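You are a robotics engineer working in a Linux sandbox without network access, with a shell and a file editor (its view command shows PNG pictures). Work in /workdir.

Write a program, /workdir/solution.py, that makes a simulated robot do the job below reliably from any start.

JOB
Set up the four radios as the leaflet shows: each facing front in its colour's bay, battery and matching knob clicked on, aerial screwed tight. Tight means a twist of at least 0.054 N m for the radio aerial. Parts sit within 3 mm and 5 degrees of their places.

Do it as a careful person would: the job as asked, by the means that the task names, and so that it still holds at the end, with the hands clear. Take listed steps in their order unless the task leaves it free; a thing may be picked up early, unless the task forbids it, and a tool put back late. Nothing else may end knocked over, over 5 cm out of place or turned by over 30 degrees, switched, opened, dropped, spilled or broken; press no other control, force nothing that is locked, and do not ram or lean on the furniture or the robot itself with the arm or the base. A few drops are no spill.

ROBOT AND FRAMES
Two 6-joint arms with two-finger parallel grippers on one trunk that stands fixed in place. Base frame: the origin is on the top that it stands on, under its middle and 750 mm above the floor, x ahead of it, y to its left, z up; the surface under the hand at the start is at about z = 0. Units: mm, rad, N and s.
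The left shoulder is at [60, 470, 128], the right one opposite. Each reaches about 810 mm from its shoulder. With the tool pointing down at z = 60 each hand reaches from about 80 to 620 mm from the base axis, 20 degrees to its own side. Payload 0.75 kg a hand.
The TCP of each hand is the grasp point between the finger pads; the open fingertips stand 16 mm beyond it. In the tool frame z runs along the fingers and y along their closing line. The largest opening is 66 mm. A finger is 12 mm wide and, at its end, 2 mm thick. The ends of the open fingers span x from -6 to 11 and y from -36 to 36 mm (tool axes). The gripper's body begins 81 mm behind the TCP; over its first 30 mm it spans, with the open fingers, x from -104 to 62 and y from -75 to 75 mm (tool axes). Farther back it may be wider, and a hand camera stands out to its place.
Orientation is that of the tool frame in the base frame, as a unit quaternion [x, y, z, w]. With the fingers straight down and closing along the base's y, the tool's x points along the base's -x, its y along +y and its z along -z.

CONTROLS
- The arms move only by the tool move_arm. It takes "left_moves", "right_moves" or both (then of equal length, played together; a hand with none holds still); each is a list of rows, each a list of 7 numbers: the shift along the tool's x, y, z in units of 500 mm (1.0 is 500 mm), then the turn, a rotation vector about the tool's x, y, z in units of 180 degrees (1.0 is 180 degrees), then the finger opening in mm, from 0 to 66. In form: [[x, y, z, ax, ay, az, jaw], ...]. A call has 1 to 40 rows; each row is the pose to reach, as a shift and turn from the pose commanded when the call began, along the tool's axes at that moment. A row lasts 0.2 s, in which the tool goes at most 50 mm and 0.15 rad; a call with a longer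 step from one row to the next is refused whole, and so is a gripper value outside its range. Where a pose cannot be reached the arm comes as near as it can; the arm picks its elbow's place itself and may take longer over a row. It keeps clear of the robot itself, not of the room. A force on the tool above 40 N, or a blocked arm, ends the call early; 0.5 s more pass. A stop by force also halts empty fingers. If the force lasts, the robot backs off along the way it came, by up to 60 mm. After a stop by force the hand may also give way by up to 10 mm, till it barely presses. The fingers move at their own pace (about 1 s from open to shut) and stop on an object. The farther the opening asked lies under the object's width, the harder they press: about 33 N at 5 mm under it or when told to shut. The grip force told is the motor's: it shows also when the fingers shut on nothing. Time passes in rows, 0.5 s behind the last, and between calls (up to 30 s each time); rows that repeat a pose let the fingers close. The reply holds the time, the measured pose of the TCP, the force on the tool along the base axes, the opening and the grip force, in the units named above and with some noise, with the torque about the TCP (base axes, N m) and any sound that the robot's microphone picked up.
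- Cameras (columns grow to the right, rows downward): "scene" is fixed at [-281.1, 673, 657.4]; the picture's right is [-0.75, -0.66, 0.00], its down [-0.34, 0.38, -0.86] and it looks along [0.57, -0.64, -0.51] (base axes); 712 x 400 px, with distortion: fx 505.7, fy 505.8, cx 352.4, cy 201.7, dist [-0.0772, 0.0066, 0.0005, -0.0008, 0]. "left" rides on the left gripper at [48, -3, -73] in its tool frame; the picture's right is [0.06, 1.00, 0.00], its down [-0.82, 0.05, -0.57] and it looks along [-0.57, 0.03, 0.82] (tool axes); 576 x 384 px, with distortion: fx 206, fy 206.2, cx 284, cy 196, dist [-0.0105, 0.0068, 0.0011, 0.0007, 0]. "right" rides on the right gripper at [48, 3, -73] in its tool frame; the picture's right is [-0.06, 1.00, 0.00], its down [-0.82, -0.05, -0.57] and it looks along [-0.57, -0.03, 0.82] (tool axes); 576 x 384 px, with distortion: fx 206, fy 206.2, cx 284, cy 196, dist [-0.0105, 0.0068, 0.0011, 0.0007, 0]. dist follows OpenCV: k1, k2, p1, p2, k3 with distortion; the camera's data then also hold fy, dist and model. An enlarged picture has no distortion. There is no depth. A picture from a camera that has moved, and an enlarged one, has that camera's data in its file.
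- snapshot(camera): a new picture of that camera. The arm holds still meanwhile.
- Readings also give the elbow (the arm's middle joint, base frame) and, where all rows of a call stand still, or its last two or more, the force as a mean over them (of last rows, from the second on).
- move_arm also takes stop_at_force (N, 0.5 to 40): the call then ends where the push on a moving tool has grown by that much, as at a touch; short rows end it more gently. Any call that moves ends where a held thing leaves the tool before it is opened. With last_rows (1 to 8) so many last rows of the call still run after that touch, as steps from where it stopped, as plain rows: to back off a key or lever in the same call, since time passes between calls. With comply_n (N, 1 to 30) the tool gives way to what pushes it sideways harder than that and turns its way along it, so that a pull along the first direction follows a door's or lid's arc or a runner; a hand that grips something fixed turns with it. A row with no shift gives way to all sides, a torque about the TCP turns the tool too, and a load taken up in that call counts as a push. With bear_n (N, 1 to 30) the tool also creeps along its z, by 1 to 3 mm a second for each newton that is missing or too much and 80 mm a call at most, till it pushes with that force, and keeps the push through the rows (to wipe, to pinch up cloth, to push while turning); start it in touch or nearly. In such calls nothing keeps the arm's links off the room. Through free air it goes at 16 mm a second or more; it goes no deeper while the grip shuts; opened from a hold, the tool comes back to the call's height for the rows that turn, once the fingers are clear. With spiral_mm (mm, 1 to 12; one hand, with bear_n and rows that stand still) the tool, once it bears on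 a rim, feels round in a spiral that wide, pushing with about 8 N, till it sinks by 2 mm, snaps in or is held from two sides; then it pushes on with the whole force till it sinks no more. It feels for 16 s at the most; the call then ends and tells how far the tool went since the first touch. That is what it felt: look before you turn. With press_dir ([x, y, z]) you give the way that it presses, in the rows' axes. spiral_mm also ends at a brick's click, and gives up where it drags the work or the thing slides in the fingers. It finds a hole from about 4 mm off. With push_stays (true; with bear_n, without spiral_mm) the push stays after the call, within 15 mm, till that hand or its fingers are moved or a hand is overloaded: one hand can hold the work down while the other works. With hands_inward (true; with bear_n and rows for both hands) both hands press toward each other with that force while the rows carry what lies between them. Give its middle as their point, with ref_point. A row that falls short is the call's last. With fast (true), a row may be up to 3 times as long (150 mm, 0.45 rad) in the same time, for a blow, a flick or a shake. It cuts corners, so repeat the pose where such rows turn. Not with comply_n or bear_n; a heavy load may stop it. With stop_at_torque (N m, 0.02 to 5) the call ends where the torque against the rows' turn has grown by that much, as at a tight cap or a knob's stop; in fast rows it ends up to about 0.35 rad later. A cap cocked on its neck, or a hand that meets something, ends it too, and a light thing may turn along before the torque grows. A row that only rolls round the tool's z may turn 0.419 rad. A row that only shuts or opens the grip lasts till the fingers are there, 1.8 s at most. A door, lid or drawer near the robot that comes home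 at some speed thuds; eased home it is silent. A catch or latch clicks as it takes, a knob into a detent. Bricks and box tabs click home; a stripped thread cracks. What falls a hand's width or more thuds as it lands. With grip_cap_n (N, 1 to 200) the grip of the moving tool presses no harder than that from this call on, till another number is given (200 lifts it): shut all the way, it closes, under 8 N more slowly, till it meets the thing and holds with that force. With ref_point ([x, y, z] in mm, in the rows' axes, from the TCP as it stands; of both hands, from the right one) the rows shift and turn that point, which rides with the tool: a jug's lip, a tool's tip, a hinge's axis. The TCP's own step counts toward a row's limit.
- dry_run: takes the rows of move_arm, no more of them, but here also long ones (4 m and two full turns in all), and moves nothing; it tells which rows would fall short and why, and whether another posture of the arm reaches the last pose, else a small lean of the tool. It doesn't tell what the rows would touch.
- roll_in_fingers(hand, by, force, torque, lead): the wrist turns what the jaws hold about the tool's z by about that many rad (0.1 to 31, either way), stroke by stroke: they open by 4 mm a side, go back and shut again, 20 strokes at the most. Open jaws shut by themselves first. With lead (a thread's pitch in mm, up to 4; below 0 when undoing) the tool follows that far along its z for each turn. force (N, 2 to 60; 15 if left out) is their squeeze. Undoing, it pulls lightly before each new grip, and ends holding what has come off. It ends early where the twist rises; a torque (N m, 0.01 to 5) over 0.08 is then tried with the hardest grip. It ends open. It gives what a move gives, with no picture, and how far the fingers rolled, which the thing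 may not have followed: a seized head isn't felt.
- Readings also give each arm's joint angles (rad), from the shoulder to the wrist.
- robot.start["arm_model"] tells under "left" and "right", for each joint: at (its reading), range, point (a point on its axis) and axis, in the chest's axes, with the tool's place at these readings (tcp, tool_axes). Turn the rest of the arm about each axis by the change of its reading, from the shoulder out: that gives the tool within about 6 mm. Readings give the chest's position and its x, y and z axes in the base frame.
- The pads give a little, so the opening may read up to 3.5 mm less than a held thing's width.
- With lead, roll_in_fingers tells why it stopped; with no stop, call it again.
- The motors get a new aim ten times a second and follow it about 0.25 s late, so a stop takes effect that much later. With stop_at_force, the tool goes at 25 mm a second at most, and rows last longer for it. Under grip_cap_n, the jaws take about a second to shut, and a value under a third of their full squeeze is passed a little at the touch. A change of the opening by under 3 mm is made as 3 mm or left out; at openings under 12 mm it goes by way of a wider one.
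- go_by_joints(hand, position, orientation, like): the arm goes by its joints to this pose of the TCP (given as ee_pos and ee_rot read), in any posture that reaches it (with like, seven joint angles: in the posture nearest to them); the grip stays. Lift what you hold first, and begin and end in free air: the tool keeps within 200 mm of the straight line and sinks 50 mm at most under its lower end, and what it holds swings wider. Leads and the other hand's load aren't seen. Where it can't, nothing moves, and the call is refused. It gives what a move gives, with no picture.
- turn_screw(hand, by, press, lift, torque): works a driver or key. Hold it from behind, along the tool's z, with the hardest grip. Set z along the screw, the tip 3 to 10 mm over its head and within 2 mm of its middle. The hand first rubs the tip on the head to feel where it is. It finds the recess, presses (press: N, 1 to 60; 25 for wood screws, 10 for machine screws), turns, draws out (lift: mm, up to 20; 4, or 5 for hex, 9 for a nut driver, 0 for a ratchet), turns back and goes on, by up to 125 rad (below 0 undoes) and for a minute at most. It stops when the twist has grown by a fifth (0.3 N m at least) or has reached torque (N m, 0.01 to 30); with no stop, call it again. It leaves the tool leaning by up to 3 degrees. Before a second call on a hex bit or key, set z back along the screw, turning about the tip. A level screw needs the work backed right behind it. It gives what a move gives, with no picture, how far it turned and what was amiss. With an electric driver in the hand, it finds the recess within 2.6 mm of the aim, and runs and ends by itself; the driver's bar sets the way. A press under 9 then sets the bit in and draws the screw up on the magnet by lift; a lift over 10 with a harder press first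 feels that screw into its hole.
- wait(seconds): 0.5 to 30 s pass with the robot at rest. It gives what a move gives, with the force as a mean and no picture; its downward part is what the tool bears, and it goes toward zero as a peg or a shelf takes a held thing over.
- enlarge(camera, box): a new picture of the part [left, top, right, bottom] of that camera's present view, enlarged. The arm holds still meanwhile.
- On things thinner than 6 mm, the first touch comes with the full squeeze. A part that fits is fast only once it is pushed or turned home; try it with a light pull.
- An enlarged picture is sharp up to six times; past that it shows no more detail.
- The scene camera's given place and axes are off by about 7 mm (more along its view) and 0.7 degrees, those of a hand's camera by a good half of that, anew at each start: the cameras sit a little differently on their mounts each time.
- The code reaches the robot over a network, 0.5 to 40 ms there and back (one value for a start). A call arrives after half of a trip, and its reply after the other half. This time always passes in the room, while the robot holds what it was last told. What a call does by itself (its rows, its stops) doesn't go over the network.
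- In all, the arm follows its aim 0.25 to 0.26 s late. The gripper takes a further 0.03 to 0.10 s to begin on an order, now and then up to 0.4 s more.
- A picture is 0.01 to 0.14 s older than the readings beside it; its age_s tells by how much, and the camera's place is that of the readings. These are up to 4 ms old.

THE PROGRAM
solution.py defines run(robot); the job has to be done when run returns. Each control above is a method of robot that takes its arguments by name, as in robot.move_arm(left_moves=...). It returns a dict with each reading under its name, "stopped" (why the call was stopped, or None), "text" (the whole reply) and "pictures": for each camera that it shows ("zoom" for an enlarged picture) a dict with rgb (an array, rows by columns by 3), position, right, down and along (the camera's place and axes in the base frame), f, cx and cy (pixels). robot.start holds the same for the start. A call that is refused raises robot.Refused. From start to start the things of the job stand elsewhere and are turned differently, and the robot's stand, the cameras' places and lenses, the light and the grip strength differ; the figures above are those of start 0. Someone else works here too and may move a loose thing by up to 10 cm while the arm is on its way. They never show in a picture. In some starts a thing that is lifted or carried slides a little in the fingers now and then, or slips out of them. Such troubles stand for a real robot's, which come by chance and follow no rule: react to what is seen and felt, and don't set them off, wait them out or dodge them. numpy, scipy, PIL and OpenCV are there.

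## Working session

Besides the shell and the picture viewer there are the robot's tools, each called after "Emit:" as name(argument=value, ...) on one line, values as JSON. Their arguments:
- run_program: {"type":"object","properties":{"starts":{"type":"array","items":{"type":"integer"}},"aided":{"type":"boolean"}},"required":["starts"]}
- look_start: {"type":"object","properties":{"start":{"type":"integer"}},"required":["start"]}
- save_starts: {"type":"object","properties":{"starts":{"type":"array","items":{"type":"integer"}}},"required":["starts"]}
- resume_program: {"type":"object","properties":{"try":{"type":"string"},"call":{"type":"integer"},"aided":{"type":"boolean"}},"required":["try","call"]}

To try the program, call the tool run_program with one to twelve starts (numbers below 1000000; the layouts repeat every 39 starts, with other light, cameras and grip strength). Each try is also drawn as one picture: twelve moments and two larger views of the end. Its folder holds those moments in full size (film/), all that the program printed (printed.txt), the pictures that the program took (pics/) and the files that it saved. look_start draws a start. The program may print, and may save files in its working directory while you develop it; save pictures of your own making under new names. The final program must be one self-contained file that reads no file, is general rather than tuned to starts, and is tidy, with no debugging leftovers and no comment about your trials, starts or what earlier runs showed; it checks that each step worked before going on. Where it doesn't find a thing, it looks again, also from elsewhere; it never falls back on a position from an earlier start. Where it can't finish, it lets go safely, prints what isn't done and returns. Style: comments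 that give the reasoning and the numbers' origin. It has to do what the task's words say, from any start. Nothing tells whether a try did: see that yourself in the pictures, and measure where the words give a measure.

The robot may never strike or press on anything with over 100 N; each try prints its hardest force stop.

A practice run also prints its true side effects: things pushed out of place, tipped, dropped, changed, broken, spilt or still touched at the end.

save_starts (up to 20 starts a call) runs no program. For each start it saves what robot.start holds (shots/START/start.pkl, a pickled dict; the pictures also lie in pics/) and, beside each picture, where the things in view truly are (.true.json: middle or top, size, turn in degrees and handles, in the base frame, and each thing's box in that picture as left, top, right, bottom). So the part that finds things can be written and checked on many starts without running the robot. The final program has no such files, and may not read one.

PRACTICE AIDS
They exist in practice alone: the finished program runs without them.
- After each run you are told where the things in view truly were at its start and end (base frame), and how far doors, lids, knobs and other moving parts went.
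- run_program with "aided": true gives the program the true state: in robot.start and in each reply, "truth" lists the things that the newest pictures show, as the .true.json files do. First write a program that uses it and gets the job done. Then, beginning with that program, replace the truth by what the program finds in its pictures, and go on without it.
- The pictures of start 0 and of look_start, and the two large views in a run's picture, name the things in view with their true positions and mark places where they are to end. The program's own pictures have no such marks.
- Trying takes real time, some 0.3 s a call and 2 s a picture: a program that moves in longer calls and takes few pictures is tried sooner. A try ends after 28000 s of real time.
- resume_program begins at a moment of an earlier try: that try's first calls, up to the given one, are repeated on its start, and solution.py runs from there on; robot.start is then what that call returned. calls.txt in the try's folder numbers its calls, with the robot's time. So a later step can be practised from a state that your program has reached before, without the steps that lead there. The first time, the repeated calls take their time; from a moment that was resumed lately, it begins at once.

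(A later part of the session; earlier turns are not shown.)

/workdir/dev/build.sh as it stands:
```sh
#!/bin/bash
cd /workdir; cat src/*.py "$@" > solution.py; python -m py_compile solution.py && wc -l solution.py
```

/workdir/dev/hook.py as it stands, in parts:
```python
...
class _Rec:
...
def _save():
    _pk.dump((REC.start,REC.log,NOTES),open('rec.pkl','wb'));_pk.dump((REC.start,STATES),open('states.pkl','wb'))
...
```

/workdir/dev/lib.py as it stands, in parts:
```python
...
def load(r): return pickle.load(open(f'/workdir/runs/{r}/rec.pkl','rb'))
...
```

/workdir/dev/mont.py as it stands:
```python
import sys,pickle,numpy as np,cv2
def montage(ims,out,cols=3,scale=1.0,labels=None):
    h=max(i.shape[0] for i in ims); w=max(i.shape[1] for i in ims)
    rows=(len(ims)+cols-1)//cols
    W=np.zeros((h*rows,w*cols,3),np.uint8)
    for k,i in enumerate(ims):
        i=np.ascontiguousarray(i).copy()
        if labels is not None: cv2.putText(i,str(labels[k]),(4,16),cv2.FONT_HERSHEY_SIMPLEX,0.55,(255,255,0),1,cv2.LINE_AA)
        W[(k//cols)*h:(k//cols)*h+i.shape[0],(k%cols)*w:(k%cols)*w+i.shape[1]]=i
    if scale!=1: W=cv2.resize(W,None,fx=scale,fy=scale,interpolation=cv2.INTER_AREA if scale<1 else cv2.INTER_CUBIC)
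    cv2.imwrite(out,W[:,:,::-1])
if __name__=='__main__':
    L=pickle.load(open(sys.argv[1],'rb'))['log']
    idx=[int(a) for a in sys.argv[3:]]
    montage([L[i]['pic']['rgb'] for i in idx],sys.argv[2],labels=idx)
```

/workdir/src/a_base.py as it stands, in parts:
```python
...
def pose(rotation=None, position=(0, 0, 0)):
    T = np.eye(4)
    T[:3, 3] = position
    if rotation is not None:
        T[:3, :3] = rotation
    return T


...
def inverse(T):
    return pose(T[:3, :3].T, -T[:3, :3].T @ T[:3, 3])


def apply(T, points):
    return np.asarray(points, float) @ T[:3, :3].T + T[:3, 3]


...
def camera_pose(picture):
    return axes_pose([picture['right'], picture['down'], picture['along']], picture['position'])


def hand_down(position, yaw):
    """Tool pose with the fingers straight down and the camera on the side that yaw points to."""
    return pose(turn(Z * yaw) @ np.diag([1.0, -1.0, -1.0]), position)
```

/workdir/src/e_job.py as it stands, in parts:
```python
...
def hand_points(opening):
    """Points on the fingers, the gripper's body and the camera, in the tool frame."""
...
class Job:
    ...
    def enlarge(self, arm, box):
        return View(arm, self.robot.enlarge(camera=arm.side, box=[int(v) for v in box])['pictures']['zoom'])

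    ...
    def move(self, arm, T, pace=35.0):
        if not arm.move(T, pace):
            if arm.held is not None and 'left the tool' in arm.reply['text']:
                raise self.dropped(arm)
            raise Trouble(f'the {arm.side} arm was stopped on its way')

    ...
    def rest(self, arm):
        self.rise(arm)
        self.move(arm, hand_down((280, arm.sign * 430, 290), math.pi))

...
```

```bash
cd /workdir; sed -n 331,800p src/e_job.py
```

```text
                # A battery's pocket shows only to a camera behind the radio.
                ways.append((merit + 2 * (part.name == 'battery' and yaw > 0), arm, grasp))
        return sorted(ways, key=lambda way: -way[0])

    # ---- taking and putting

    def seat_of(self, part, carrier):
        if part.name == 'radio':
            return carrier.T @ shift(BAY_X[COLOURS.index(part.colour)], BAY_Y, BAY_FLOOR)
        return carrier.T @ FITS[part.name].seat

    def pick(self, arm, part, grasp):
        """Takes the part a little way up. False if it slid in the fingers and was set back."""
        fit = FITS[part.name]
        over = part.shape.height - (fit.centre[2] - FINGERTIP)      # lifts the fingertips to its top
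        arm.jaw = 66.0
        self.travel(arm, shift(z=over + 22) @ part.T @ grasp)
        if not self.check_standing(arm, part):
            raise Lost(part)
        arm.grip(fit.opening)
        place = self.levelled(part.T)
        T = place @ grasp
        self.move(arm, shift(z=over + 8) @ T, 10)
        arm.nudge(arm.leaned(shift(z=over + 4) @ T))
        self.move(arm, shift(z=9) @ T, 10)
        arm.glide(T)
        arm.grip(0)
        if not fit.fills(arm.width):
            arm.grip(fit.opening)
            raise Lost(part)
        # The pads centre the part between them and square it up, but leave it free along their faces.
        off = to_twist(inverse(arm.tool) @ part.T @ grasp) * (1, 0, 1, 0, 1, 0)
        arm.held, part.in_hand = part, from_twist(off) @ inverse(grasp)
        depth, buried, part.buried = arm.tip()[2], part.buried, 0.0
        self.move(arm, shift(z=HOLDER_HEIGHT + 8) @ arm.tool, 6)
        self.check_held(arm)
        # It is set back if little of it is left between the pads; into a holder only if it has not left that.
        if arm.tip()[2] > depth + (11 if buried else 6):
            self.set_down(arm, place, yaw_of(arm.tool))
            part.buried = buried
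            return False
        return True

    @staticmethod
    def levelled(T):
        return upright(*T[:3, 3], yaw_of(T))

    @staticmethod
    def hand_off(arm):
        """From now on the held part counts as standing where it is."""
        part = arm.held
        part.T, part.in_hand, arm.held = arm.tool @ part.in_hand, None, None

    def withdraw(self, arm, part, top):
        arm.ease()
        arm.grip(FITS[part.name].opening)
        self.move(arm, shift(z=top + 22 - apply(arm.tool, arm.tip())[2]) @ arm.tool, 10)
        arm.grip(66)

    def holding_at(self, arm, T, yaw=None):
        """The tool pose that puts the held part at T. A round part is turned to give the tool that yaw."""
        tool = T @ inverse(arm.held.in_hand)
        if yaw is not None:
            tool = T @ upright(0, 0, 0, yaw - yaw_of(tool)) @ inverse(arm.held.in_hand)
        return tool

    def set_down(self, arm, T, yaw):
        part = arm.held
        arm.glide(shift(z=-3) @ self.holding_at(arm, T, yaw), touch=5)
        arm.press(2, 0.8)
        self.hand_off(arm)
        self.withdraw(arm, part, part.T[2, 3] + part.shape.height)
        part.T = upright(*part.T[:2, 3], T[2, 3], yaw_of(part.T))

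    def put_aside(self, arm, T):
        part, yaw = arm.held, None
        if part.shape.is_round:
            yaw = yaw_of(T @ next(grasp for _, other, grasp in self.grasps(part, T, slack=SLACK) if other is arm))
        self.travel(arm, shift(z=22) @ self.holding_at(arm, T, yaw))
        self.check_held(arm)
        self.set_down(arm, T, yaw)

    def check_carrier(self, arm, part, carrier):
        """Measures the place where the part belongs."""
        if carrier is self.charger or not self.check_standing(arm, carrier):
            # A radio that the held battery hides is taken to be where its bay is.
            if not self.check_charger(arm, BAY_X[COLOURS.index(carrier.colour or part.colour)]):
                raise Lost(self.charger)
            carrier = self.charger
        self.settle(carrier)

    def settle(self, carrier):
        """What is fitted to a part goes where that part goes."""
        for part in self.parts:
            if part.home is carrier:
                part.T = self.seat_of(part, carrier)
                self.settle(part)

    def front_yaw(self, arm, carrier, tool_pose):
        """A tool yaw with the camera before the radio, as near to square as the wrist allows."""
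        yaws = [yaw_of(carrier.T) + angle * DEG for angle in (-90, -110, -70, -130, -50)]
        return next(yaw for yaw in yaws if abs(arm.roll_at(tool_pose(yaw))) < ROLL_LIMIT)

    def insert(self, arm, part, carrier):
        """Sets the held part into or onto its carrier, so far that it stands by itself."""
        fit, yaw = FITS[part.name], None
        if part.shape.is_round:
            yaw = self.front_yaw(arm, carrier, lambda yaw: self.holding_at(arm, self.seat_of(part, carrier), yaw))

        def over(height, back=0.0):
            return shift(z=height) @ self.holding_at(arm, self.seat_of(part, carrier) @ shift(y=back), yaw)

        def measure():
            self.check_held(arm)
            self.check_carrier(arm, part, carrier)

        def offset():
            x, y, z = apply(inverse(self.seat_of(part, carrier)) @ arm.tool, arm.tip())
            return math.hypot(x, y), z

        if part.name == 'battery':
            # It passes the tower with only 2 mm to spare, so it comes down a little behind its place.
            self.travel(arm, over(TOWER_TOP + 6, 6))
            measure()
            self.move(arm, over(fit.entry + 20, 4), 12)
        else:
            self.travel(arm, over(fit.entry + 20))
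        measure()
        entered = False
        for spiral in (2, 2, 3, 3, 4, 4):
            if not entered:
                arm.glide(over(fit.entry + 9))
                measure()
                arm.glide(over(fit.entry - 5), touch=5)
            # The arm meets the hole about every other time; from the rim it has to feel for it.
            if entered or offset()[1] > fit.entry - 2.2:
                arm.press(6, 0.6, spiral_mm=spiral)
            if offset()[1] > fit.sunk - 1:
                arm.press(6)
            measure()
            aside, height = offset()
            entered = aside < min(12, 0.6 * fit.width) and height < fit.entry - 1.7
            if entered and height < fit.sunk:
                return
            if not entered:
                self.move(arm, shift(z=fit.entry + 17 - height) @ arm.tool, 8)
        raise Trouble(f'the {part} did not go into the {carrier}')

    def click_home(self, arm, part):
        """Presses a battery or knob home with the closed fingertips, in which a held one would slide.
        Both snap in at 10 to 14 N."""
        top = apply(part.T, part.shape.height * Z)

        def on_top(yaw):
            return hand_down(top + FINGERTIP * Z, yaw) @ shift(x=-PAD_X)

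        T = on_top(self.front_yaw(arm, part.home, on_top))
        self.travel(arm, shift(z=FITS[part.name].sunk + 12) @ T)
        arm.grip(0)
        for force in (22, 26, 30):
            arm.glide(shift(z=-1) @ T, touch=5)
            arm.push(T, force)
            self.move(arm, shift(z=15) @ arm.tool, 10)
            if arm.clicked:
                return self.move(arm, shift(z=15) @ arm.tool, 10)
        raise Trouble(f'the {part} did not click on the {part.home}')

    def centre_on(self, arm, part):
        """Puts the open fingers squarely around a standing aerial: off the wrist's axis it would be swung
        about and roll out of the narrow pads, and lower down the fingertips would meet the knob."""
        if not self.check_standing(arm, part):
            raise Lost(part)
        goal = shift(z=1) @ self.levelled(part.T) @ FITS['aerial'].grasp(yaw_of(arm.tool) - yaw_of(part.T))
        for _ in range(4):
            miss = arm.miss(goal)
            if math.hypot(*miss[:2]) < 1.0 and abs(miss[2]) < 3.5:
                break
            arm.nudge(arm.leaned(goal))

    def screw(self, arm, part):
        """Stroke by stroke, until the twist stops the wrist and a fresh grip gets no farther."""
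        turned, stopped, level = 0.0, False, arm.tool[2, 3]
        for _ in range(14):
            if FITS['aerial'].fills(arm.width):
                angle = arm.roll(ROLL_LIMIT - arm.q[5], 0.3 if turned < THREAD / 2 else 0.15, stop_at_torque=TIGHTEN)
                turned += angle
                before, stopped = stopped, 'torque' in (arm.reply['stopped'] or '') and FITS['aerial'].fills(arm.width)
                if before and stopped and angle < 0.5:
                    break
            arm.ease()
            arm.grip(22)        # 4 mm a side: the fingertips pass between the aerial and the knob
            if arm.q[5] > ROLL_LIMIT - 1:
                if arm.tool[2, 3] < level - 3.5:
                    self.move(arm, shift(z=level - arm.tool[2, 3]) @ arm.tool)
                arm.roll(-ROLL_LIMIT - arm.q[5])
            self.centre_on(arm, part)
            arm.grip(0)
        else:
            raise Trouble(f'the aerial of the {part.home} does not get tight')
        if turned < THREAD - math.pi:
            raise Trouble(f'the aerial of the {part.home} jams in its thread')

    def fit_on(self, arm, part, carrier):
        arm.clicked = False
        self.insert(arm, part, carrier)
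        if part.name in ('battery', 'knob'):
            # A battery let go half way would lean and jam. The pads hold to about 20 N.
            arm.push(self.holding_at(arm, self.seat_of(part, carrier), yaw_of(arm.tool) if part.shape.is_round else None), 20)
        top = apply(arm.tool @ part.in_hand, part.shape.height * Z)[2]
        self.hand_off(arm)
        part.home = carrier
        self.settle(carrier)
        if part.name == 'aerial':
            self.screw(arm, part)
        self.withdraw(arm, part, top)
        if part.name in ('battery', 'knob'):
            if not arm.clicked:
                self.click_home(arm, part)
        elif not self.check_standing(arm, part):
            raise Trouble(f'the {part} is not in its place')

    def free_spots(self, part):
        """Places on the table with room around the part, those best for both arms first."""
        spots = []
        for x, y in itertools.product(range(130, 401, 15), range(-165, 166, 15)):
            room = min(other.shape.distance(apply(inverse(other.T), [(x, y, 5)]))[0]
                       for other in self.parts if other is not part) - (12 if part.shape.is_round else 35)
            far = max(arm.stretch(shift(x, y) @ FITS[part.name].grasp(0)) for arm in self.arms)
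            if room > 8:
                spots.append((min(room, 60) - 0.3 * max(0, far - 540), x, y))
        return [(x, y) for _, x, y in sorted(spots, reverse=True)]

    def plan(self, part, seat):
        """Arm, grasp and goal for the part's next move: its seat if one arm can carry it there, else a
        place on the table from which one can."""
        for slack in (0.0, SLACK):
            ways = self.grasps(part, part.T, seat, slack)
            if ways:
                return *ways[0][1:], seat
            for x, y in self.free_spots(part)[:40]:
                best = None
                for yaw in (0,) if part.shape.is_round else range(0, 360, 45):
                    spot = upright(x, y, 0, yaw * DEG)
                    there, on = self.grasps(part, part.T, spot, slack - 5), self.grasps(part, spot, seat, slack - 5)
                    if there and on and on[0][0] > -3 and (best is None or there[0][0] + on[0][0] > best[0]):
                        best = there[0][0] + on[0][0], *there[0][1:], spot
                if best:
                    return best[1:]
        raise Trouble(f'the {part} is out of reach')

    def effort(self, part, carrier):
        """How far the nearer arm has to stretch to bring the part to that carrier."""
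        tools = [T @ FITS[part.name].grasp(0) for T in (part.T, self.seat_of(part, carrier))]
        far = min(max(arm.stretch(tool) for tool in tools) for arm in self.arms)
        return far ** 2 * (1 if far < STRETCH - 2 else 4)

    def install(self, part, carrier):
        for _ in range(8):
            seat = self.seat_of(part, carrier)
            arm, grasp, goal = self.plan(part, seat)
            try:
                if not self.pick(arm, part, grasp):
                    continue
                if goal is seat:
                    return self.fit_on(arm, part, carrier)
                self.put_aside(arm, goal)
            except Lost as lost:
                self.find_again(lost.part)
        raise Trouble(f'the {part} could not be fitted')

    def run(self):
        for arm in self.arms:
            self.rest(arm)
        for arm in self.arms:
            self.survey_board(arm, self.survey_charger(arm))
        radios = [part for part in self.parts if part.name == 'radio']
        for name in FITS:
            parts = [part for part in self.parts if part.name == name]
            if name == 'radio':
                pairs = [(part, self.charger) for part in parts]
            elif name == 'knob':
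                pairs = [(part, radio) for part in parts for radio in radios if radio.colour == part.colour]
            else:
                pairs = min((list(zip(parts, order)) for order in itertools.permutations(radios)),
                            key=lambda pairs: sum(self.effort(*pair) for pair in pairs))
            for part, carrier in pairs:
                self.install(part, carrier)
        self.rest(self.active)


def run(robot):
    Job(robot).run()
```

```bash
cd /workdir; cat dev/lib.py; cat dev/x10.py; ls runs/027_start19 runs/027_start19/film; python - <<'E'
import pickle
s=pickle.load(open('shots/0/start.pkl','rb'))
for k,v in s['arm_model']['right'].items(): print(k,v)
E
tail -30 runs/027_start19/log.txt
```

```text
import pickle,sys,glob,os
sys.path.insert(0,'/workdir/dev')
from mont import montage
for _f in sorted(glob.glob('/workdir/src/*.py')): exec(compile(open(_f).read(),_f,'exec'))
np.set_printoptions(suppress=True,linewidth=220,precision=2)
def load(r): return pickle.load(open(f'/workdir/runs/{r}/rec.pkl','rb'))
class FakeRobot:
    def __init__(s,st): s.start=st
def draw(view,pts,col=(255,0,255),im=None,k=1):
    if im is None: im=cv2.resize(np.clip(view.image*150,0,255).astype(np.uint8),None,fx=k,fy=k,interpolation=cv2.INTER_CUBIC)
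    for u,v in pts:
        if -5<u<view.size[0]+5 and -5<v<view.size[1]+5: cv2.circle(im,(int(round(((u+.5)*k-.5)*16)),int(round(((v+.5)*k-.5)*16))),9,col,-1,cv2.LINE_AA,4)
    return im
def overlay(view,items,others=(),k=1):
    im=draw(view,[],k=k)
    for part,T in items:
        P=view.outline(part,T,others)[0];draw(view,view.pixels(apply(T,P)),im=im,k=k)
    return im
def truth_of(st,log):
    th={}
    for r in [st]+[l[2] for l in log]:
        for t in r.get('truth') or []: th.setdefault((t['name'],round(t['centre'][0]/20),round(t['centre'][1]/20)),t)
    return list(th.values())
SH=dict(radio=RADIO,battery=BATTERY,knob=KNOB,aerial=AERIAL,charger=CHARGER,board=BOARD)
def revive(st,log,n):
    arm=Arm(FakeRobot(st),n['side']);arm.cal=n['cal'];arm.white=n['white'];arm.q=n['q'];arm.width=n['width']
    v=View(arm,list(log[n['idx']][2]['pictures'].values())[0]);p=Part(n['name'],SH[n['name']],n['colour'],n['T']);p.buried=n['buried']
    O=[]
    for a,c,T,h in n['others']: o=Part(a,SH[a],c,T);o.in_hand=h;O.append(o)
    return v,p,O
@experiment('023_start2',273)
def _(job,arm):
    part=arm.held;carrier=part_named('green radio')
    def tr(r): return [(t['centre'],t['yaw'],t.get('tilt')) for t in r.get('truth',[]) if ('battery' in t['name'] and abs(t['centre'][1])<100) or t['name'].startswith('green crew')]
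    arm.take_readings(job.robot.wait(seconds=0.5))
    goal=job.holding_at(arm,job.seat_of(part,carrier))
    for k in range(16):
        arm.nudge(shift(z=max(-4.0,-arm.miss(goal)[2]-2))@goal)
        L('STEP',k,arm.miss(goal)[:3],arm.miss(goal)[3:]/DEG,arm.force,tr(arm.reply))
        job.check_held(arm);job.check_carrier(arm,part,carrier)
        if arm.clicked or arm.force[2]>26: break
runs/027_start19:
calls.txt
film
film.png
log.txt
pics
printed.txt
rec.pkl
solution.py
states.pkl

runs/027_start19/film:
00_0s.png
01_33s.png
02_72s.png
03_103s.png
04_139s.png
05_194s.png
06_259s.png
07_323s.png
08_399s.png
09_497s.png
10_648s.png
11_792s.png
at [0.35605, -0.1199, 0.0, 1.64235, -0.00122, 1.62822, 0.35291]
range [[-3.05433, 3.05433], [-1.81514, 1.22173], [0.0, 0.0], [0.03491, 3.10669], [-3.05433, 3.05433], [-1.8326, 2.19911], [-3.05433, 3.05433]]
point [[60.0, -470.0, -48.0], [60.0, -470.0, 0.0], [60.0, -470.0, 0.0], [81.8, -461.9, 305.0], [269.0, -392.3, 314.7], [362.6, -357.5, 319.5], [361.8, -357.9, 214.8]]
axis [[0.0, 0.0, 1.0], [-0.3485, 0.9373, 0.0], [0.0, 0.0, 0.0], [-0.3485, 0.9373, 0.0], [0.9362, 0.3481, 0.0484], [-0.3485, 0.9373, -0.0013], [-0.008, -0.0043, -1.0]]
slides [False, False, False, False, False, False, False]
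tcp [361.1, -358.3, 119.8]
tool_axes [[-1.0, -0.0023, 0.0072], [-0.0023, 1.0, -0.0043], [-0.0072, -0.0043, -1.0]]
    self.rise(arm)
    ~~~~~~~~~^^^^^
  File "solution.py", line 1197, in rise
    self.move(arm, above, 20)
    ~~~~~~~~~^^^^^^^^^^^^^^^^
  File "solution.py", line 1191, in move
    raise self.dropped(arm)
<run_path>.Lost: the aerial is not where it was

During handling of the above exception, another exception occurred:

Traceback (most recent call last):
  File "solution.py", line 1601, in run
    try: JOB.run()
         ~~~~~~~^^
  File "solution.py", line 1520, in run
    self.install(part, carrier)
    ~~~~~~~~~~~~^^^^^^^^^^^^^^^
  File "solution.py", line 1596, in _install
    s.working=1;L('install',part,carrier);_inst(s,part,carrier,*a);L('  done',part,_tw(inverse(s.seat_of(part,carrier))@part.T))
                                          ~~~~~^^^^^^^^^^^^^^^^^^^
  File "solution.py", line 1501, in install
    self.find_again(lost.part)
    ~~~~~~~~~~~~~~~^^^^^^^^^^^
  File "solution.py", line 1569, in g
    r=f(s,*a,**k);after(s,r,*a,**k);return r
  File "solution.py", line 1177, in find_again
    raise Trouble(f'the {part} was not found again')
<run_path>.Trouble: the aerial was not found again
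```

View /workdir/start0/pics/000_scene.png

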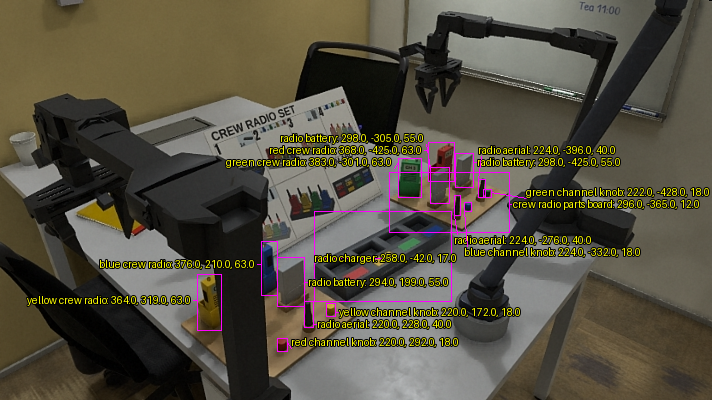

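```bash
cd /workdir/dev; cat mont.py; cat > ly1.py <<'E'
from lib import *
for run in sys.argv[1:]:
    st,log,notes=load(run)
    idx=[i for i,l in enumerate(log) if l[0]=='snapshot'][-16:]
    print(run,idx)
    ims=[list(log[i][2]['pictures'].values())[0]['rgb'] for i in idx[:4]]
    cv2.imwrite(f'/workdir/pics/ly_{run}.png',np.vstack([np.hstack(ims[:2]),np.hstack(ims[2:4])])[...,::-1])
    print([(t['name'],t['centre'],t.get('tilt'),t['yaw']) for r in log[idx[0]:idx[4]] for t in r[2].get('truth',[]) if t.get('tilt',0)>8])
    print(log[idx[0]][2]['truth'][0])
E
python ly1.py 027_start19 026_start10 025_start5
```

```text
import sys,pickle,numpy as np,cv2
def montage(ims,out,cols=3,scale=1.0,labels=None):
    h=max(i.shape[0] for i in ims); w=max(i.shape[1] for i in ims)
    rows=(len(ims)+cols-1)//cols
    W=np.zeros((h*rows,w*cols,3),np.uint8)
    for k,i in enumerate(ims):
        i=np.ascontiguousarray(i).copy()
        if labels is not None: cv2.putText(i,str(labels[k]),(4,16),cv2.FONT_HERSHEY_SIMPLEX,0.55,(255,255,0),1,cv2.LINE_AA)
        W[(k//cols)*h:(k//cols)*h+i.shape[0],(k%cols)*w:(k%cols)*w+i.shape[1]]=i
    if scale!=1: W=cv2.resize(W,None,fx=scale,fy=scale,interpolation=cv2.INTER_AREA if scale<1 else cv2.INTER_CUBIC)
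    cv2.imwrite(out,W[:,:,::-1])
if __name__=='__main__':
    L=pickle.load(open(sys.argv[1],'rb'))['log']
    idx=[int(a) for a in sys.argv[3:]]
    montage([L[i]['pic']['rgb'] for i in idx],sys.argv[2],labels=idx)
027_start19 [631, 633, 635, 637, 639, 641, 643, 645, 648, 650, 652, 654, 657, 659, 661, 663]
[('radio aerial', [96.0, -348.0, 7.0], 90, -140.0), ('radio aerial', [96.0, -348.0, 7.0], 90, -140.0), ('radio aerial', [96.0, -348.0, 7.0], 90, -140.0), ('radio aerial', [96.0, -348.0, 7.0], 90, -140.0), ('radio aerial', [96.0, -348.0, 7.0], 90, -140.0), ('radio aerial', [96.0, -348.0, 7.0], 90, -140.0), ('radio aerial', [96.0, -348.0, 7.0], 90, -140.0), ('radio aerial', [96.0, -348.0, 7.0], 90, -140.0)]
{'name': 'radio charger', 'centre': [248.0, -50.0, 17.0], 'size': [320.0, 100.0, 34.0], 'yaw': -80.0, 'tilt': 0, 'foot_top_z': [0.0, 34.0]}
026_start10 [625, 627, 629, 631, 633, 635, 637, 639, 642, 644, 646, 648, 651, 653, 655, 657]
[('radio aerial', [80.0, -30.0, 7.0], 90, -52.0), ('radio aerial', [80.0, -30.0, 7.0], 90, -52.0), ('radio aerial', [80.0, -30.0, 7.0], 90, -52.0), ('radio aerial', [80.0, -30.0, 7.0], 90, -52.0), ('radio aerial', [80.0, -30.0, 7.0], 90, -52.0), ('radio aerial', [80.0, -30.0, 7.0], 90, -52.0), ('radio aerial', [80.0, -30.0, 7.0], 90, -52.0), ('radio aerial', [80.0, -30.0, 7.0], 90, -52.0)]
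{'name': 'radio charger', 'centre': [240.0, 63.0, 17.0], 'size': [320.0, 100.0, 34.0], 'yaw': 155.0, 'tilt': 0, 'foot_top_z': [0.0, 34.0]}
025_start5 [489, 491, 493, 495, 497, 499, 501, 503, 506, 508, 510, 512, 515, 517, 519, 521]
[('radio battery', [277.0, -230.0, 31.0], 92, -113.0), ('radio aerial', [218.0, -222.0, 41.0], 12, -89.0), ('radio battery', [277.0, -230.0, 31.0], 92, -113.0), ('radio aerial', [218.0, -222.0, 41.0], 12, -89.0), ('radio battery', [277.0, -230.0, 31.0], 92, -113.0), ('radio aerial', [218.0, -222.0, 41.0], 12, -89.0), ('radio battery', [277.0, -230.0, 31.0], 92, -113.0), ('radio aerial', [218.0, -222.0, 41.0], 12, -89.0), ('radio battery', [277.0, -230.0, 31.0], 92, -113.0), ('radio aerial', [218.0, -222.0, 41.0], 12, -89.0), ('radio battery', [277.0, -230.0, 31.0], 92, -113.0), ('radio aerial', [218.0, -222.0, 41.0], 12, -89.0), ('radio battery', [277.0, -230.0, 31.0], 92, -113.0), ('radio aerial', [218.0, -222.0, 41.0], 12, -89.0), ('radio battery', [277.0, -230.0, 31.0], 92, -113.0), ('radio aerial', [218.0, -222.0, 41.0], 12, -89.0)]
{'name': 'radio charger', 'centre': [270.0, 2.0, 17.0], 'size': [320.0, 100.0, 34.0], 'yaw': -114.0, 'tilt': 0, 'foot_top_z': [0.0, 34.0]}
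```

View /workdir/pics/ly_027_start19.png

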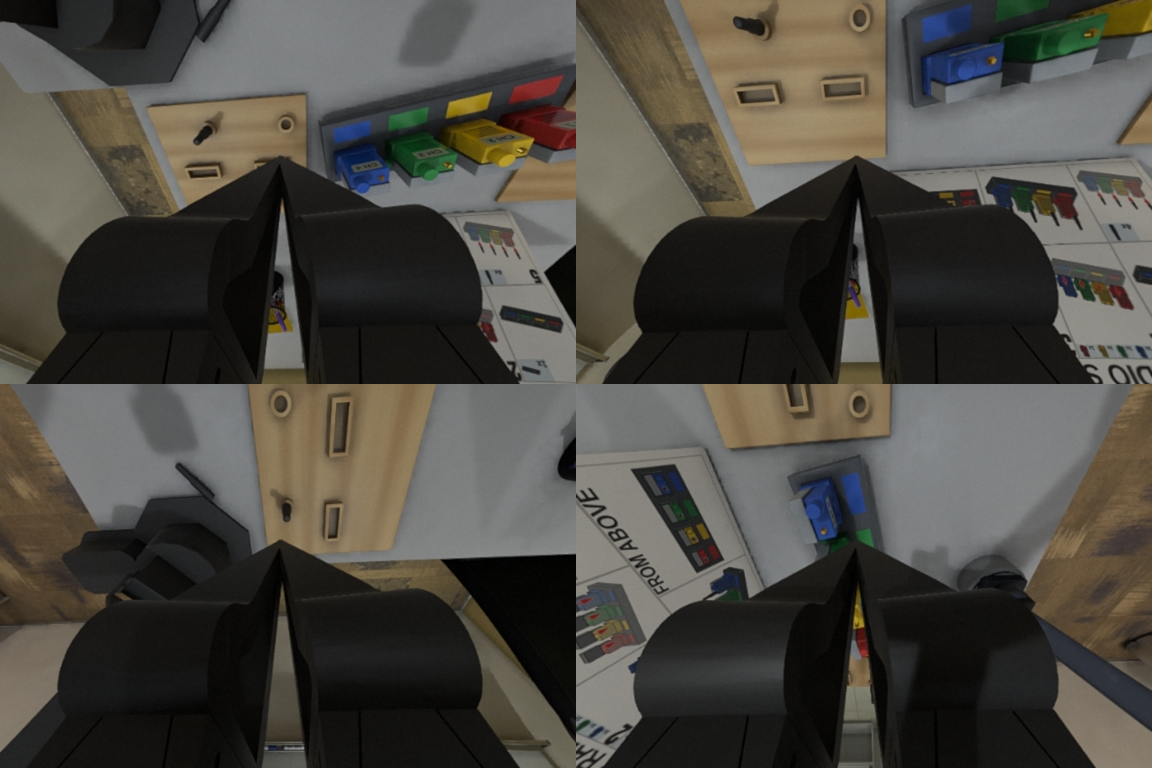

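View /workdir/pics/ly_025_start5.png

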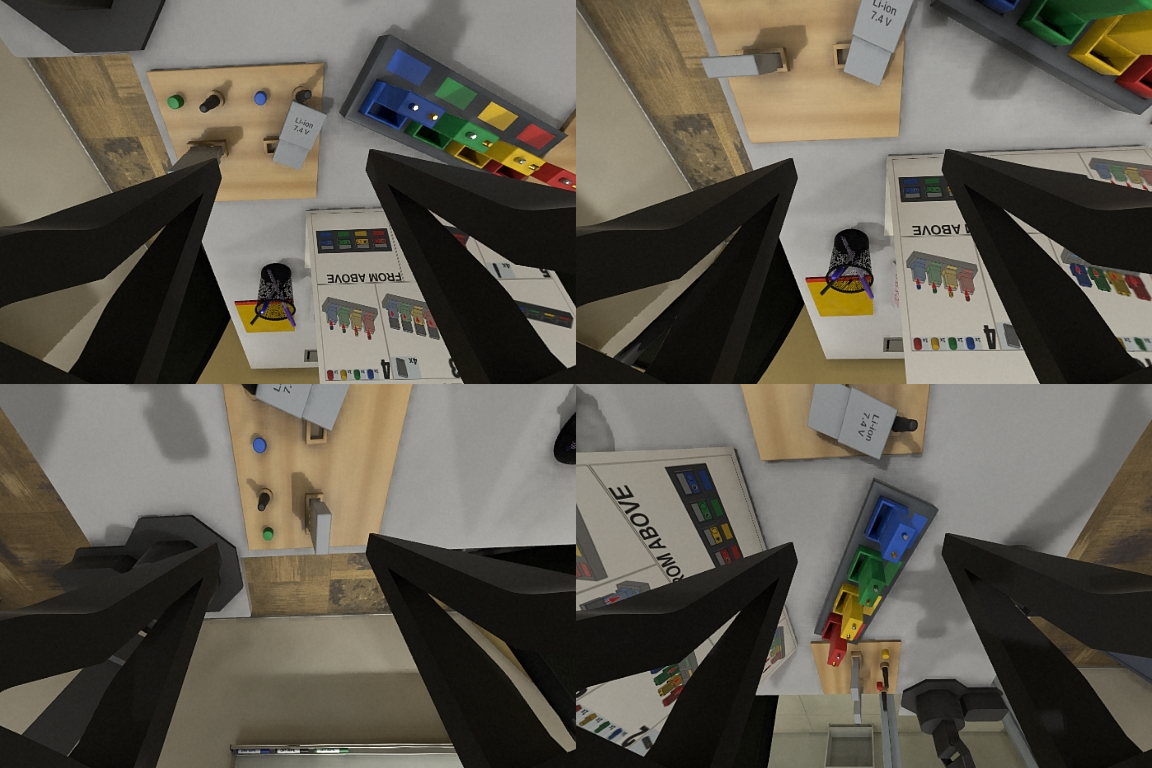

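View /workdir/pics/ly_026_start10.png

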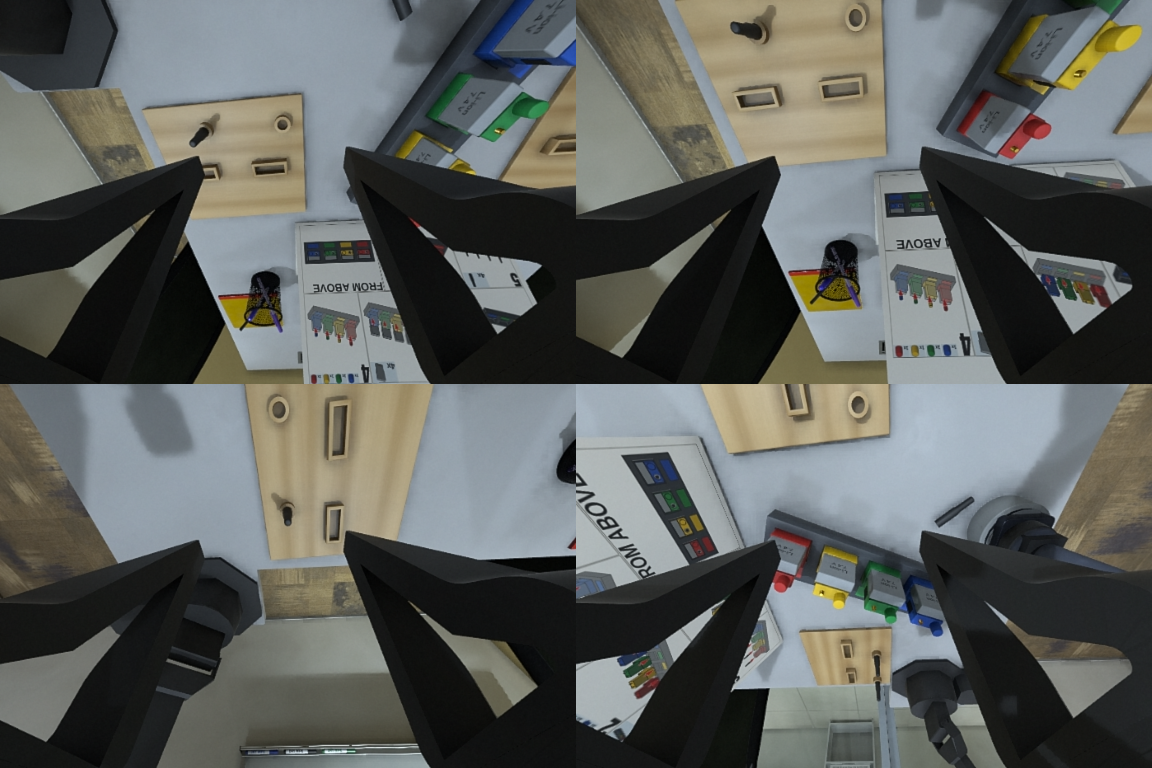

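```bash
cd /workdir; cat > dev/x11.py <<'E'
def run(robot):
    global REC,JOB
    REC=_Rec(robot);JOB=Job(REC);job=JOB
    arm=job.arms[1]
    job.rest(job.arms[0])
    sc=robot.start['pictures']['scene']
    for pos,yaw in (((250,150,260),math.atan2(-0.66,-0.75)),((250,150,260),math.atan2(-0.66,-0.75)+math.pi/2),((250,150,260),math.atan2(-0.66,-0.75)-math.pi/2)):
        job.move(arm,hand_down(pos,yaw))
        c=apply(inverse(camera_pose(sc)),apply(arm.tool,(0,0,-90)));u,v=sc['cx']+sc['f']*c[0]/c[2],sc['cy']+sc['f']*c[1]/c[2]
        REC.enlarge(camera='scene',box=[int(u-160),max(0,int(v-90)),int(u+160),max(0,int(v-90))+180])
    _save()
E
dev/build.sh dev/hook.py dev/x11.py
```

```text
1623 solution.py
```

Emit:
run_program(starts=[0], aided=true)

```text
start 0: the program ran to its end; ended at 25 s after 8 calls; force stops 0; side effects: none; picture: runs/028_start0/film.png
truly, at the start (base frame, mm): radio charger middle [258.0, -42.0, 17.0], turned -96.0 degrees; red crew radio middle [368.0, -425.0, 63.0], turned -90.0 degrees; yellow crew radio middle [364.0, 319.0, 63.0], turned -90.0 degrees; green crew radio middle [383.0, -301.0, 63.0], turned -149.0 degrees; blue crew radio middle [376.0, 210.0, 63.0], turned -2.0 degrees; radio battery middle [298.0, -425.0, 55.0], turned -90.0 degrees; red channel knob middle [220.0, 292.0, 18.0], turned -90.0 degrees; radio aerial middle [224.0, -396.0, 40.0], turned -90.0 degrees; yellow channel knob middle [220.0, 172.0, 18.0], turned -90.0 degrees; radio battery middle [298.0, -305.0, 55.0], turned -90.0 degrees; green channel knob middle [222.0, -428.0, 18.0], turned -59.0 degrees; radio aerial middle [224.0, -276.0, 40.0], turned -90.0 degrees; radio battery middle [294.0, 199.0, 55.0], turned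 -90.0 degrees; blue channel knob middle [224.0, -332.0, 18.0], turned -90.0 degrees; radio aerial middle [220.0, 228.0, 40.0], turned -90.0 degrees; crew radio parts board middle [296.0, -365.0, 12.0], turned -90.0 degrees
truly, at the end (base frame, mm): radio charger middle [258.0, -42.0, 17.0], turned -96.0 degrees; red crew radio middle [368.0, -425.0, 63.0], turned -90.0 degrees; yellow crew radio middle [364.0, 319.0, 63.0], turned -90.0 degrees; green crew radio middle [383.0, -301.0, 63.0], turned -149.0 degrees; blue crew radio middle [376.0, 210.0, 63.0], turned -2.0 degrees; radio battery middle [298.0, -425.0, 55.0], turned -90.0 degrees; red channel knob middle [220.0, 292.0, 18.0], turned -90.0 degrees; radio aerial middle [224.0, -396.0, 40.0], turned -90.0 degrees; yellow channel knob middle [220.0, 172.0, 18.0], turned -90.0 degrees; radio battery middle [298.0, -305.0, 55.0], turned -90.0 degrees; green channel knob middle [222.0, -428.0, 18.0], turned -59.0 degrees; radio aerial middle [224.0, -276.0, 40.0], turned -90.0 degrees; radio battery middle [294.0, 199.0, 55.0], turned -90.0 degrees; blue channel knob middle [224.0, -332.0, 18.0], turned -90.0 degrees; radio aerial middle [220.0, 228.0, 40.0], turned -90.0 degrees; crew radio parts board middle [292.0, 259.0, 12.0], turned -90.0 degrees
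```

```bash
cd /workdir/dev; cat > hs.py <<'E'
from lib import *
st,log,_=load('028_start0')
ims=[]
for n,k,r in log:
    if n=='move_arm': last=r
    if n=='enlarge':
        p=r['pictures']['zoom'];im=np.clip(p['rgb'].astype(float)**0.6*255**0.4,0,255).astype(np.uint8).copy()
        T=pose(Rotation.from_quat(last['left_ee_rot']).as_matrix(),last['left_ee_pos'])
        pts=apply(inverse(camera_pose(p))@T,hand_points(66))
        uv=(p['cx'],p['cy'])+p['f']*pts[:,:2]/pts[:,2:]
        for u,v in uv: cv2.circle(im,(int(u),int(v)),1,(255,0,255),-1)
        ims.append(im);print(im.shape,p['f'])
montage(ims,'/workdir/pics/a.png',cols=2)
E
python hs.py
```

```text
(398, 712, 3) 1096.7
(398, 712, 3) 1095.7
(398, 712, 3) 1096.7
```

View /workdir/pics/a.png

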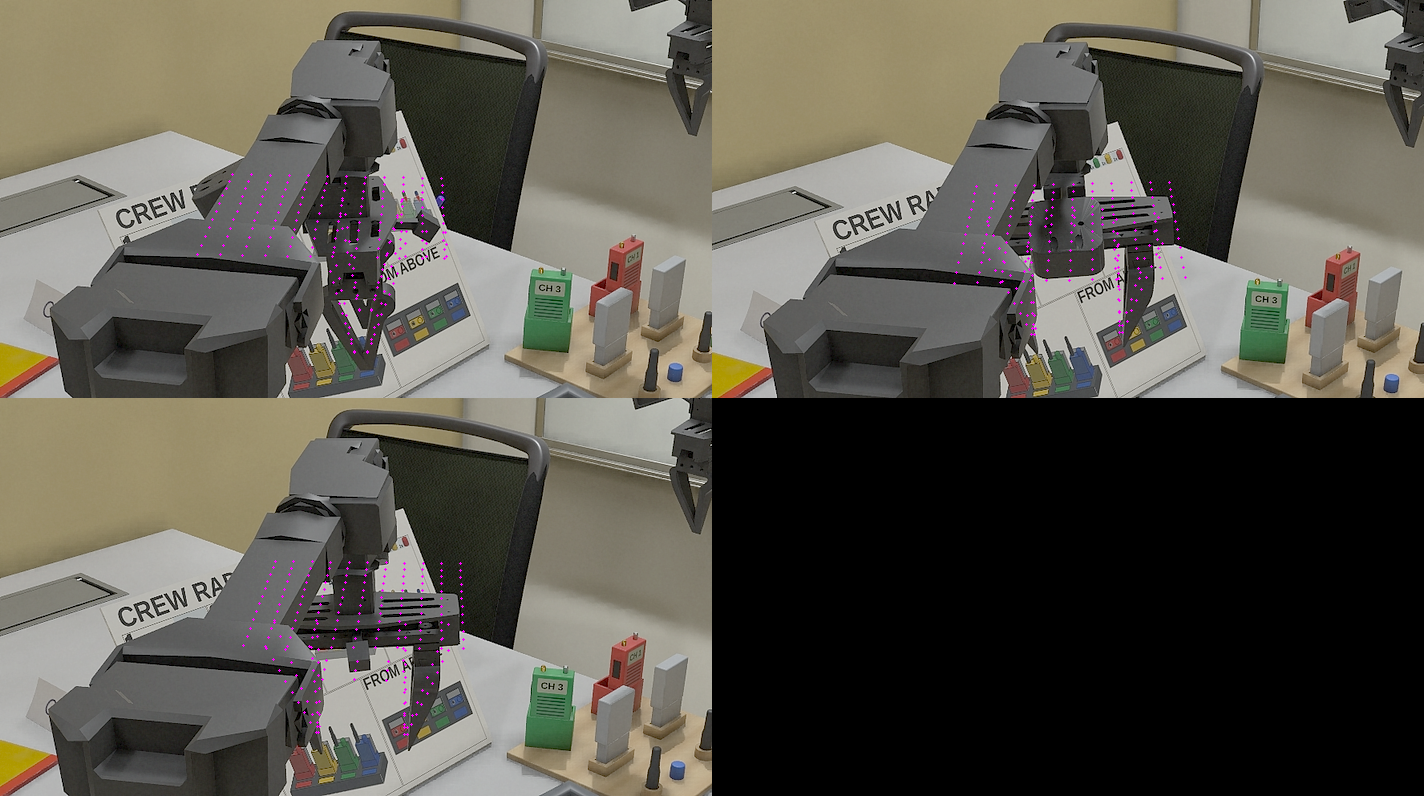

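```bash
cd /workdir; cat > dev/x11.py <<'E'
def run(robot):
    global REC,JOB
    REC=_Rec(robot);JOB=Job(REC);job=JOB
    arm=job.arms[0]
    job.move(job.arms[1],hand_down((250,640,290),math.pi))
    sc=robot.start['pictures']['scene']
    a=math.atan2(-0.57,-0.8)
    for pos,yaw in (((230,-60,400),a),((230,-60,400),a+math.pi/2),((230,-60,400),a-math.pi/2)):
        job.move(arm,hand_down(pos,yaw))
        c=apply(inverse(camera_pose(sc)),apply(arm.tool,(0,0,-80)));u,v=sc['cx']+sc['f']*c[0]/c[2],sc['cy']+sc['f']*c[1]/c[2]
        REC.enlarge(camera='scene',box=[int(u-125),max(0,int(v-70)),int(u+125),max(0,int(v-70))+140])
    _save()
E
sed -i 's/400),a/300),a/g' dev/x11.py; dev/build.sh dev/hook.py dev/x11.py
```

```text
1624 solution.py
```

Emit:
run_program(starts=[0], aided=true)

```text
start 0: the program ran to its end; ended at 18 s after 7 calls; force stops 0; side effects: none; picture: runs/029_start0/film.png
truly, at the start (base frame, mm): radio charger middle [258.0, -42.0, 17.0], turned -96.0 degrees; red crew radio middle [368.0, -425.0, 63.0], turned -90.0 degrees; yellow crew radio middle [364.0, 319.0, 63.0], turned -90.0 degrees; green crew radio middle [383.0, -301.0, 63.0], turned -149.0 degrees; blue crew radio middle [376.0, 210.0, 63.0], turned -2.0 degrees; radio battery middle [298.0, -425.0, 55.0], turned -90.0 degrees; red channel knob middle [220.0, 292.0, 18.0], turned -90.0 degrees; radio aerial middle [224.0, -396.0, 40.0], turned -90.0 degrees; yellow channel knob middle [220.0, 172.0, 18.0], turned -90.0 degrees; radio battery middle [298.0, -305.0, 55.0], turned -90.0 degrees; green channel knob middle [222.0, -428.0, 18.0], turned -59.0 degrees; radio aerial middle [224.0, -276.0, 40.0], turned -90.0 degrees; radio battery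 middle [294.0, 199.0, 55.0], turned -90.0 degrees; blue channel knob middle [224.0, -332.0, 18.0], turned -90.0 degrees; radio aerial middle [220.0, 228.0, 40.0], turned -90.0 degrees; crew radio parts board middle [296.0, -365.0, 12.0], turned -90.0 degrees
truly, at the end (base frame, mm): radio charger middle [258.0, -42.0, 17.0], turned -96.0 degrees; red crew radio middle [368.0, -425.0, 63.0], turned -90.0 degrees; yellow crew radio middle [364.0, 319.0, 63.0], turned -90.0 degrees; green crew radio middle [383.0, -301.0, 63.0], turned -149.0 degrees; blue crew radio middle [376.0, 210.0, 63.0], turned -2.0 degrees; radio battery middle [298.0, -425.0, 55.0], turned -90.0 degrees; radio aerial middle [224.0, -396.0, 40.0], turned -90.0 degrees; radio battery middle [294.0, 319.0, 55.0], turned -90.0 degrees; yellow channel knob middle [220.0, 172.0, 18.0], turned -90.0 degrees; radio aerial middle [220.0, 348.0, 40.0], turned -90.0 degrees; radio battery middle [298.0, -305.0, 55.0], turned -90.0 degrees; green channel knob middle [222.0, -428.0, 18.0], turned -59.0 degrees; radio aerial middle [224.0, -276.0, 40.0], turned -90.0 degrees; radio battery middle [294.0, 199.0, 55.0], turned -90.0 degrees; blue channel knob middle [224.0, -332.0, 18.0], turned -90.0 degrees; radio aerial middle [220.0, 228.0, 40.0], turned -90.0 degrees
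```

```bash
cd /workdir/dev; sed -i 's/028_/029_/; s/left_ee/right_ee/g' hs.py; python hs.py
```

```text
(398, 712, 3) 1393.8
(398, 712, 3) 1393.8
(398, 712, 3) 1390.5
```

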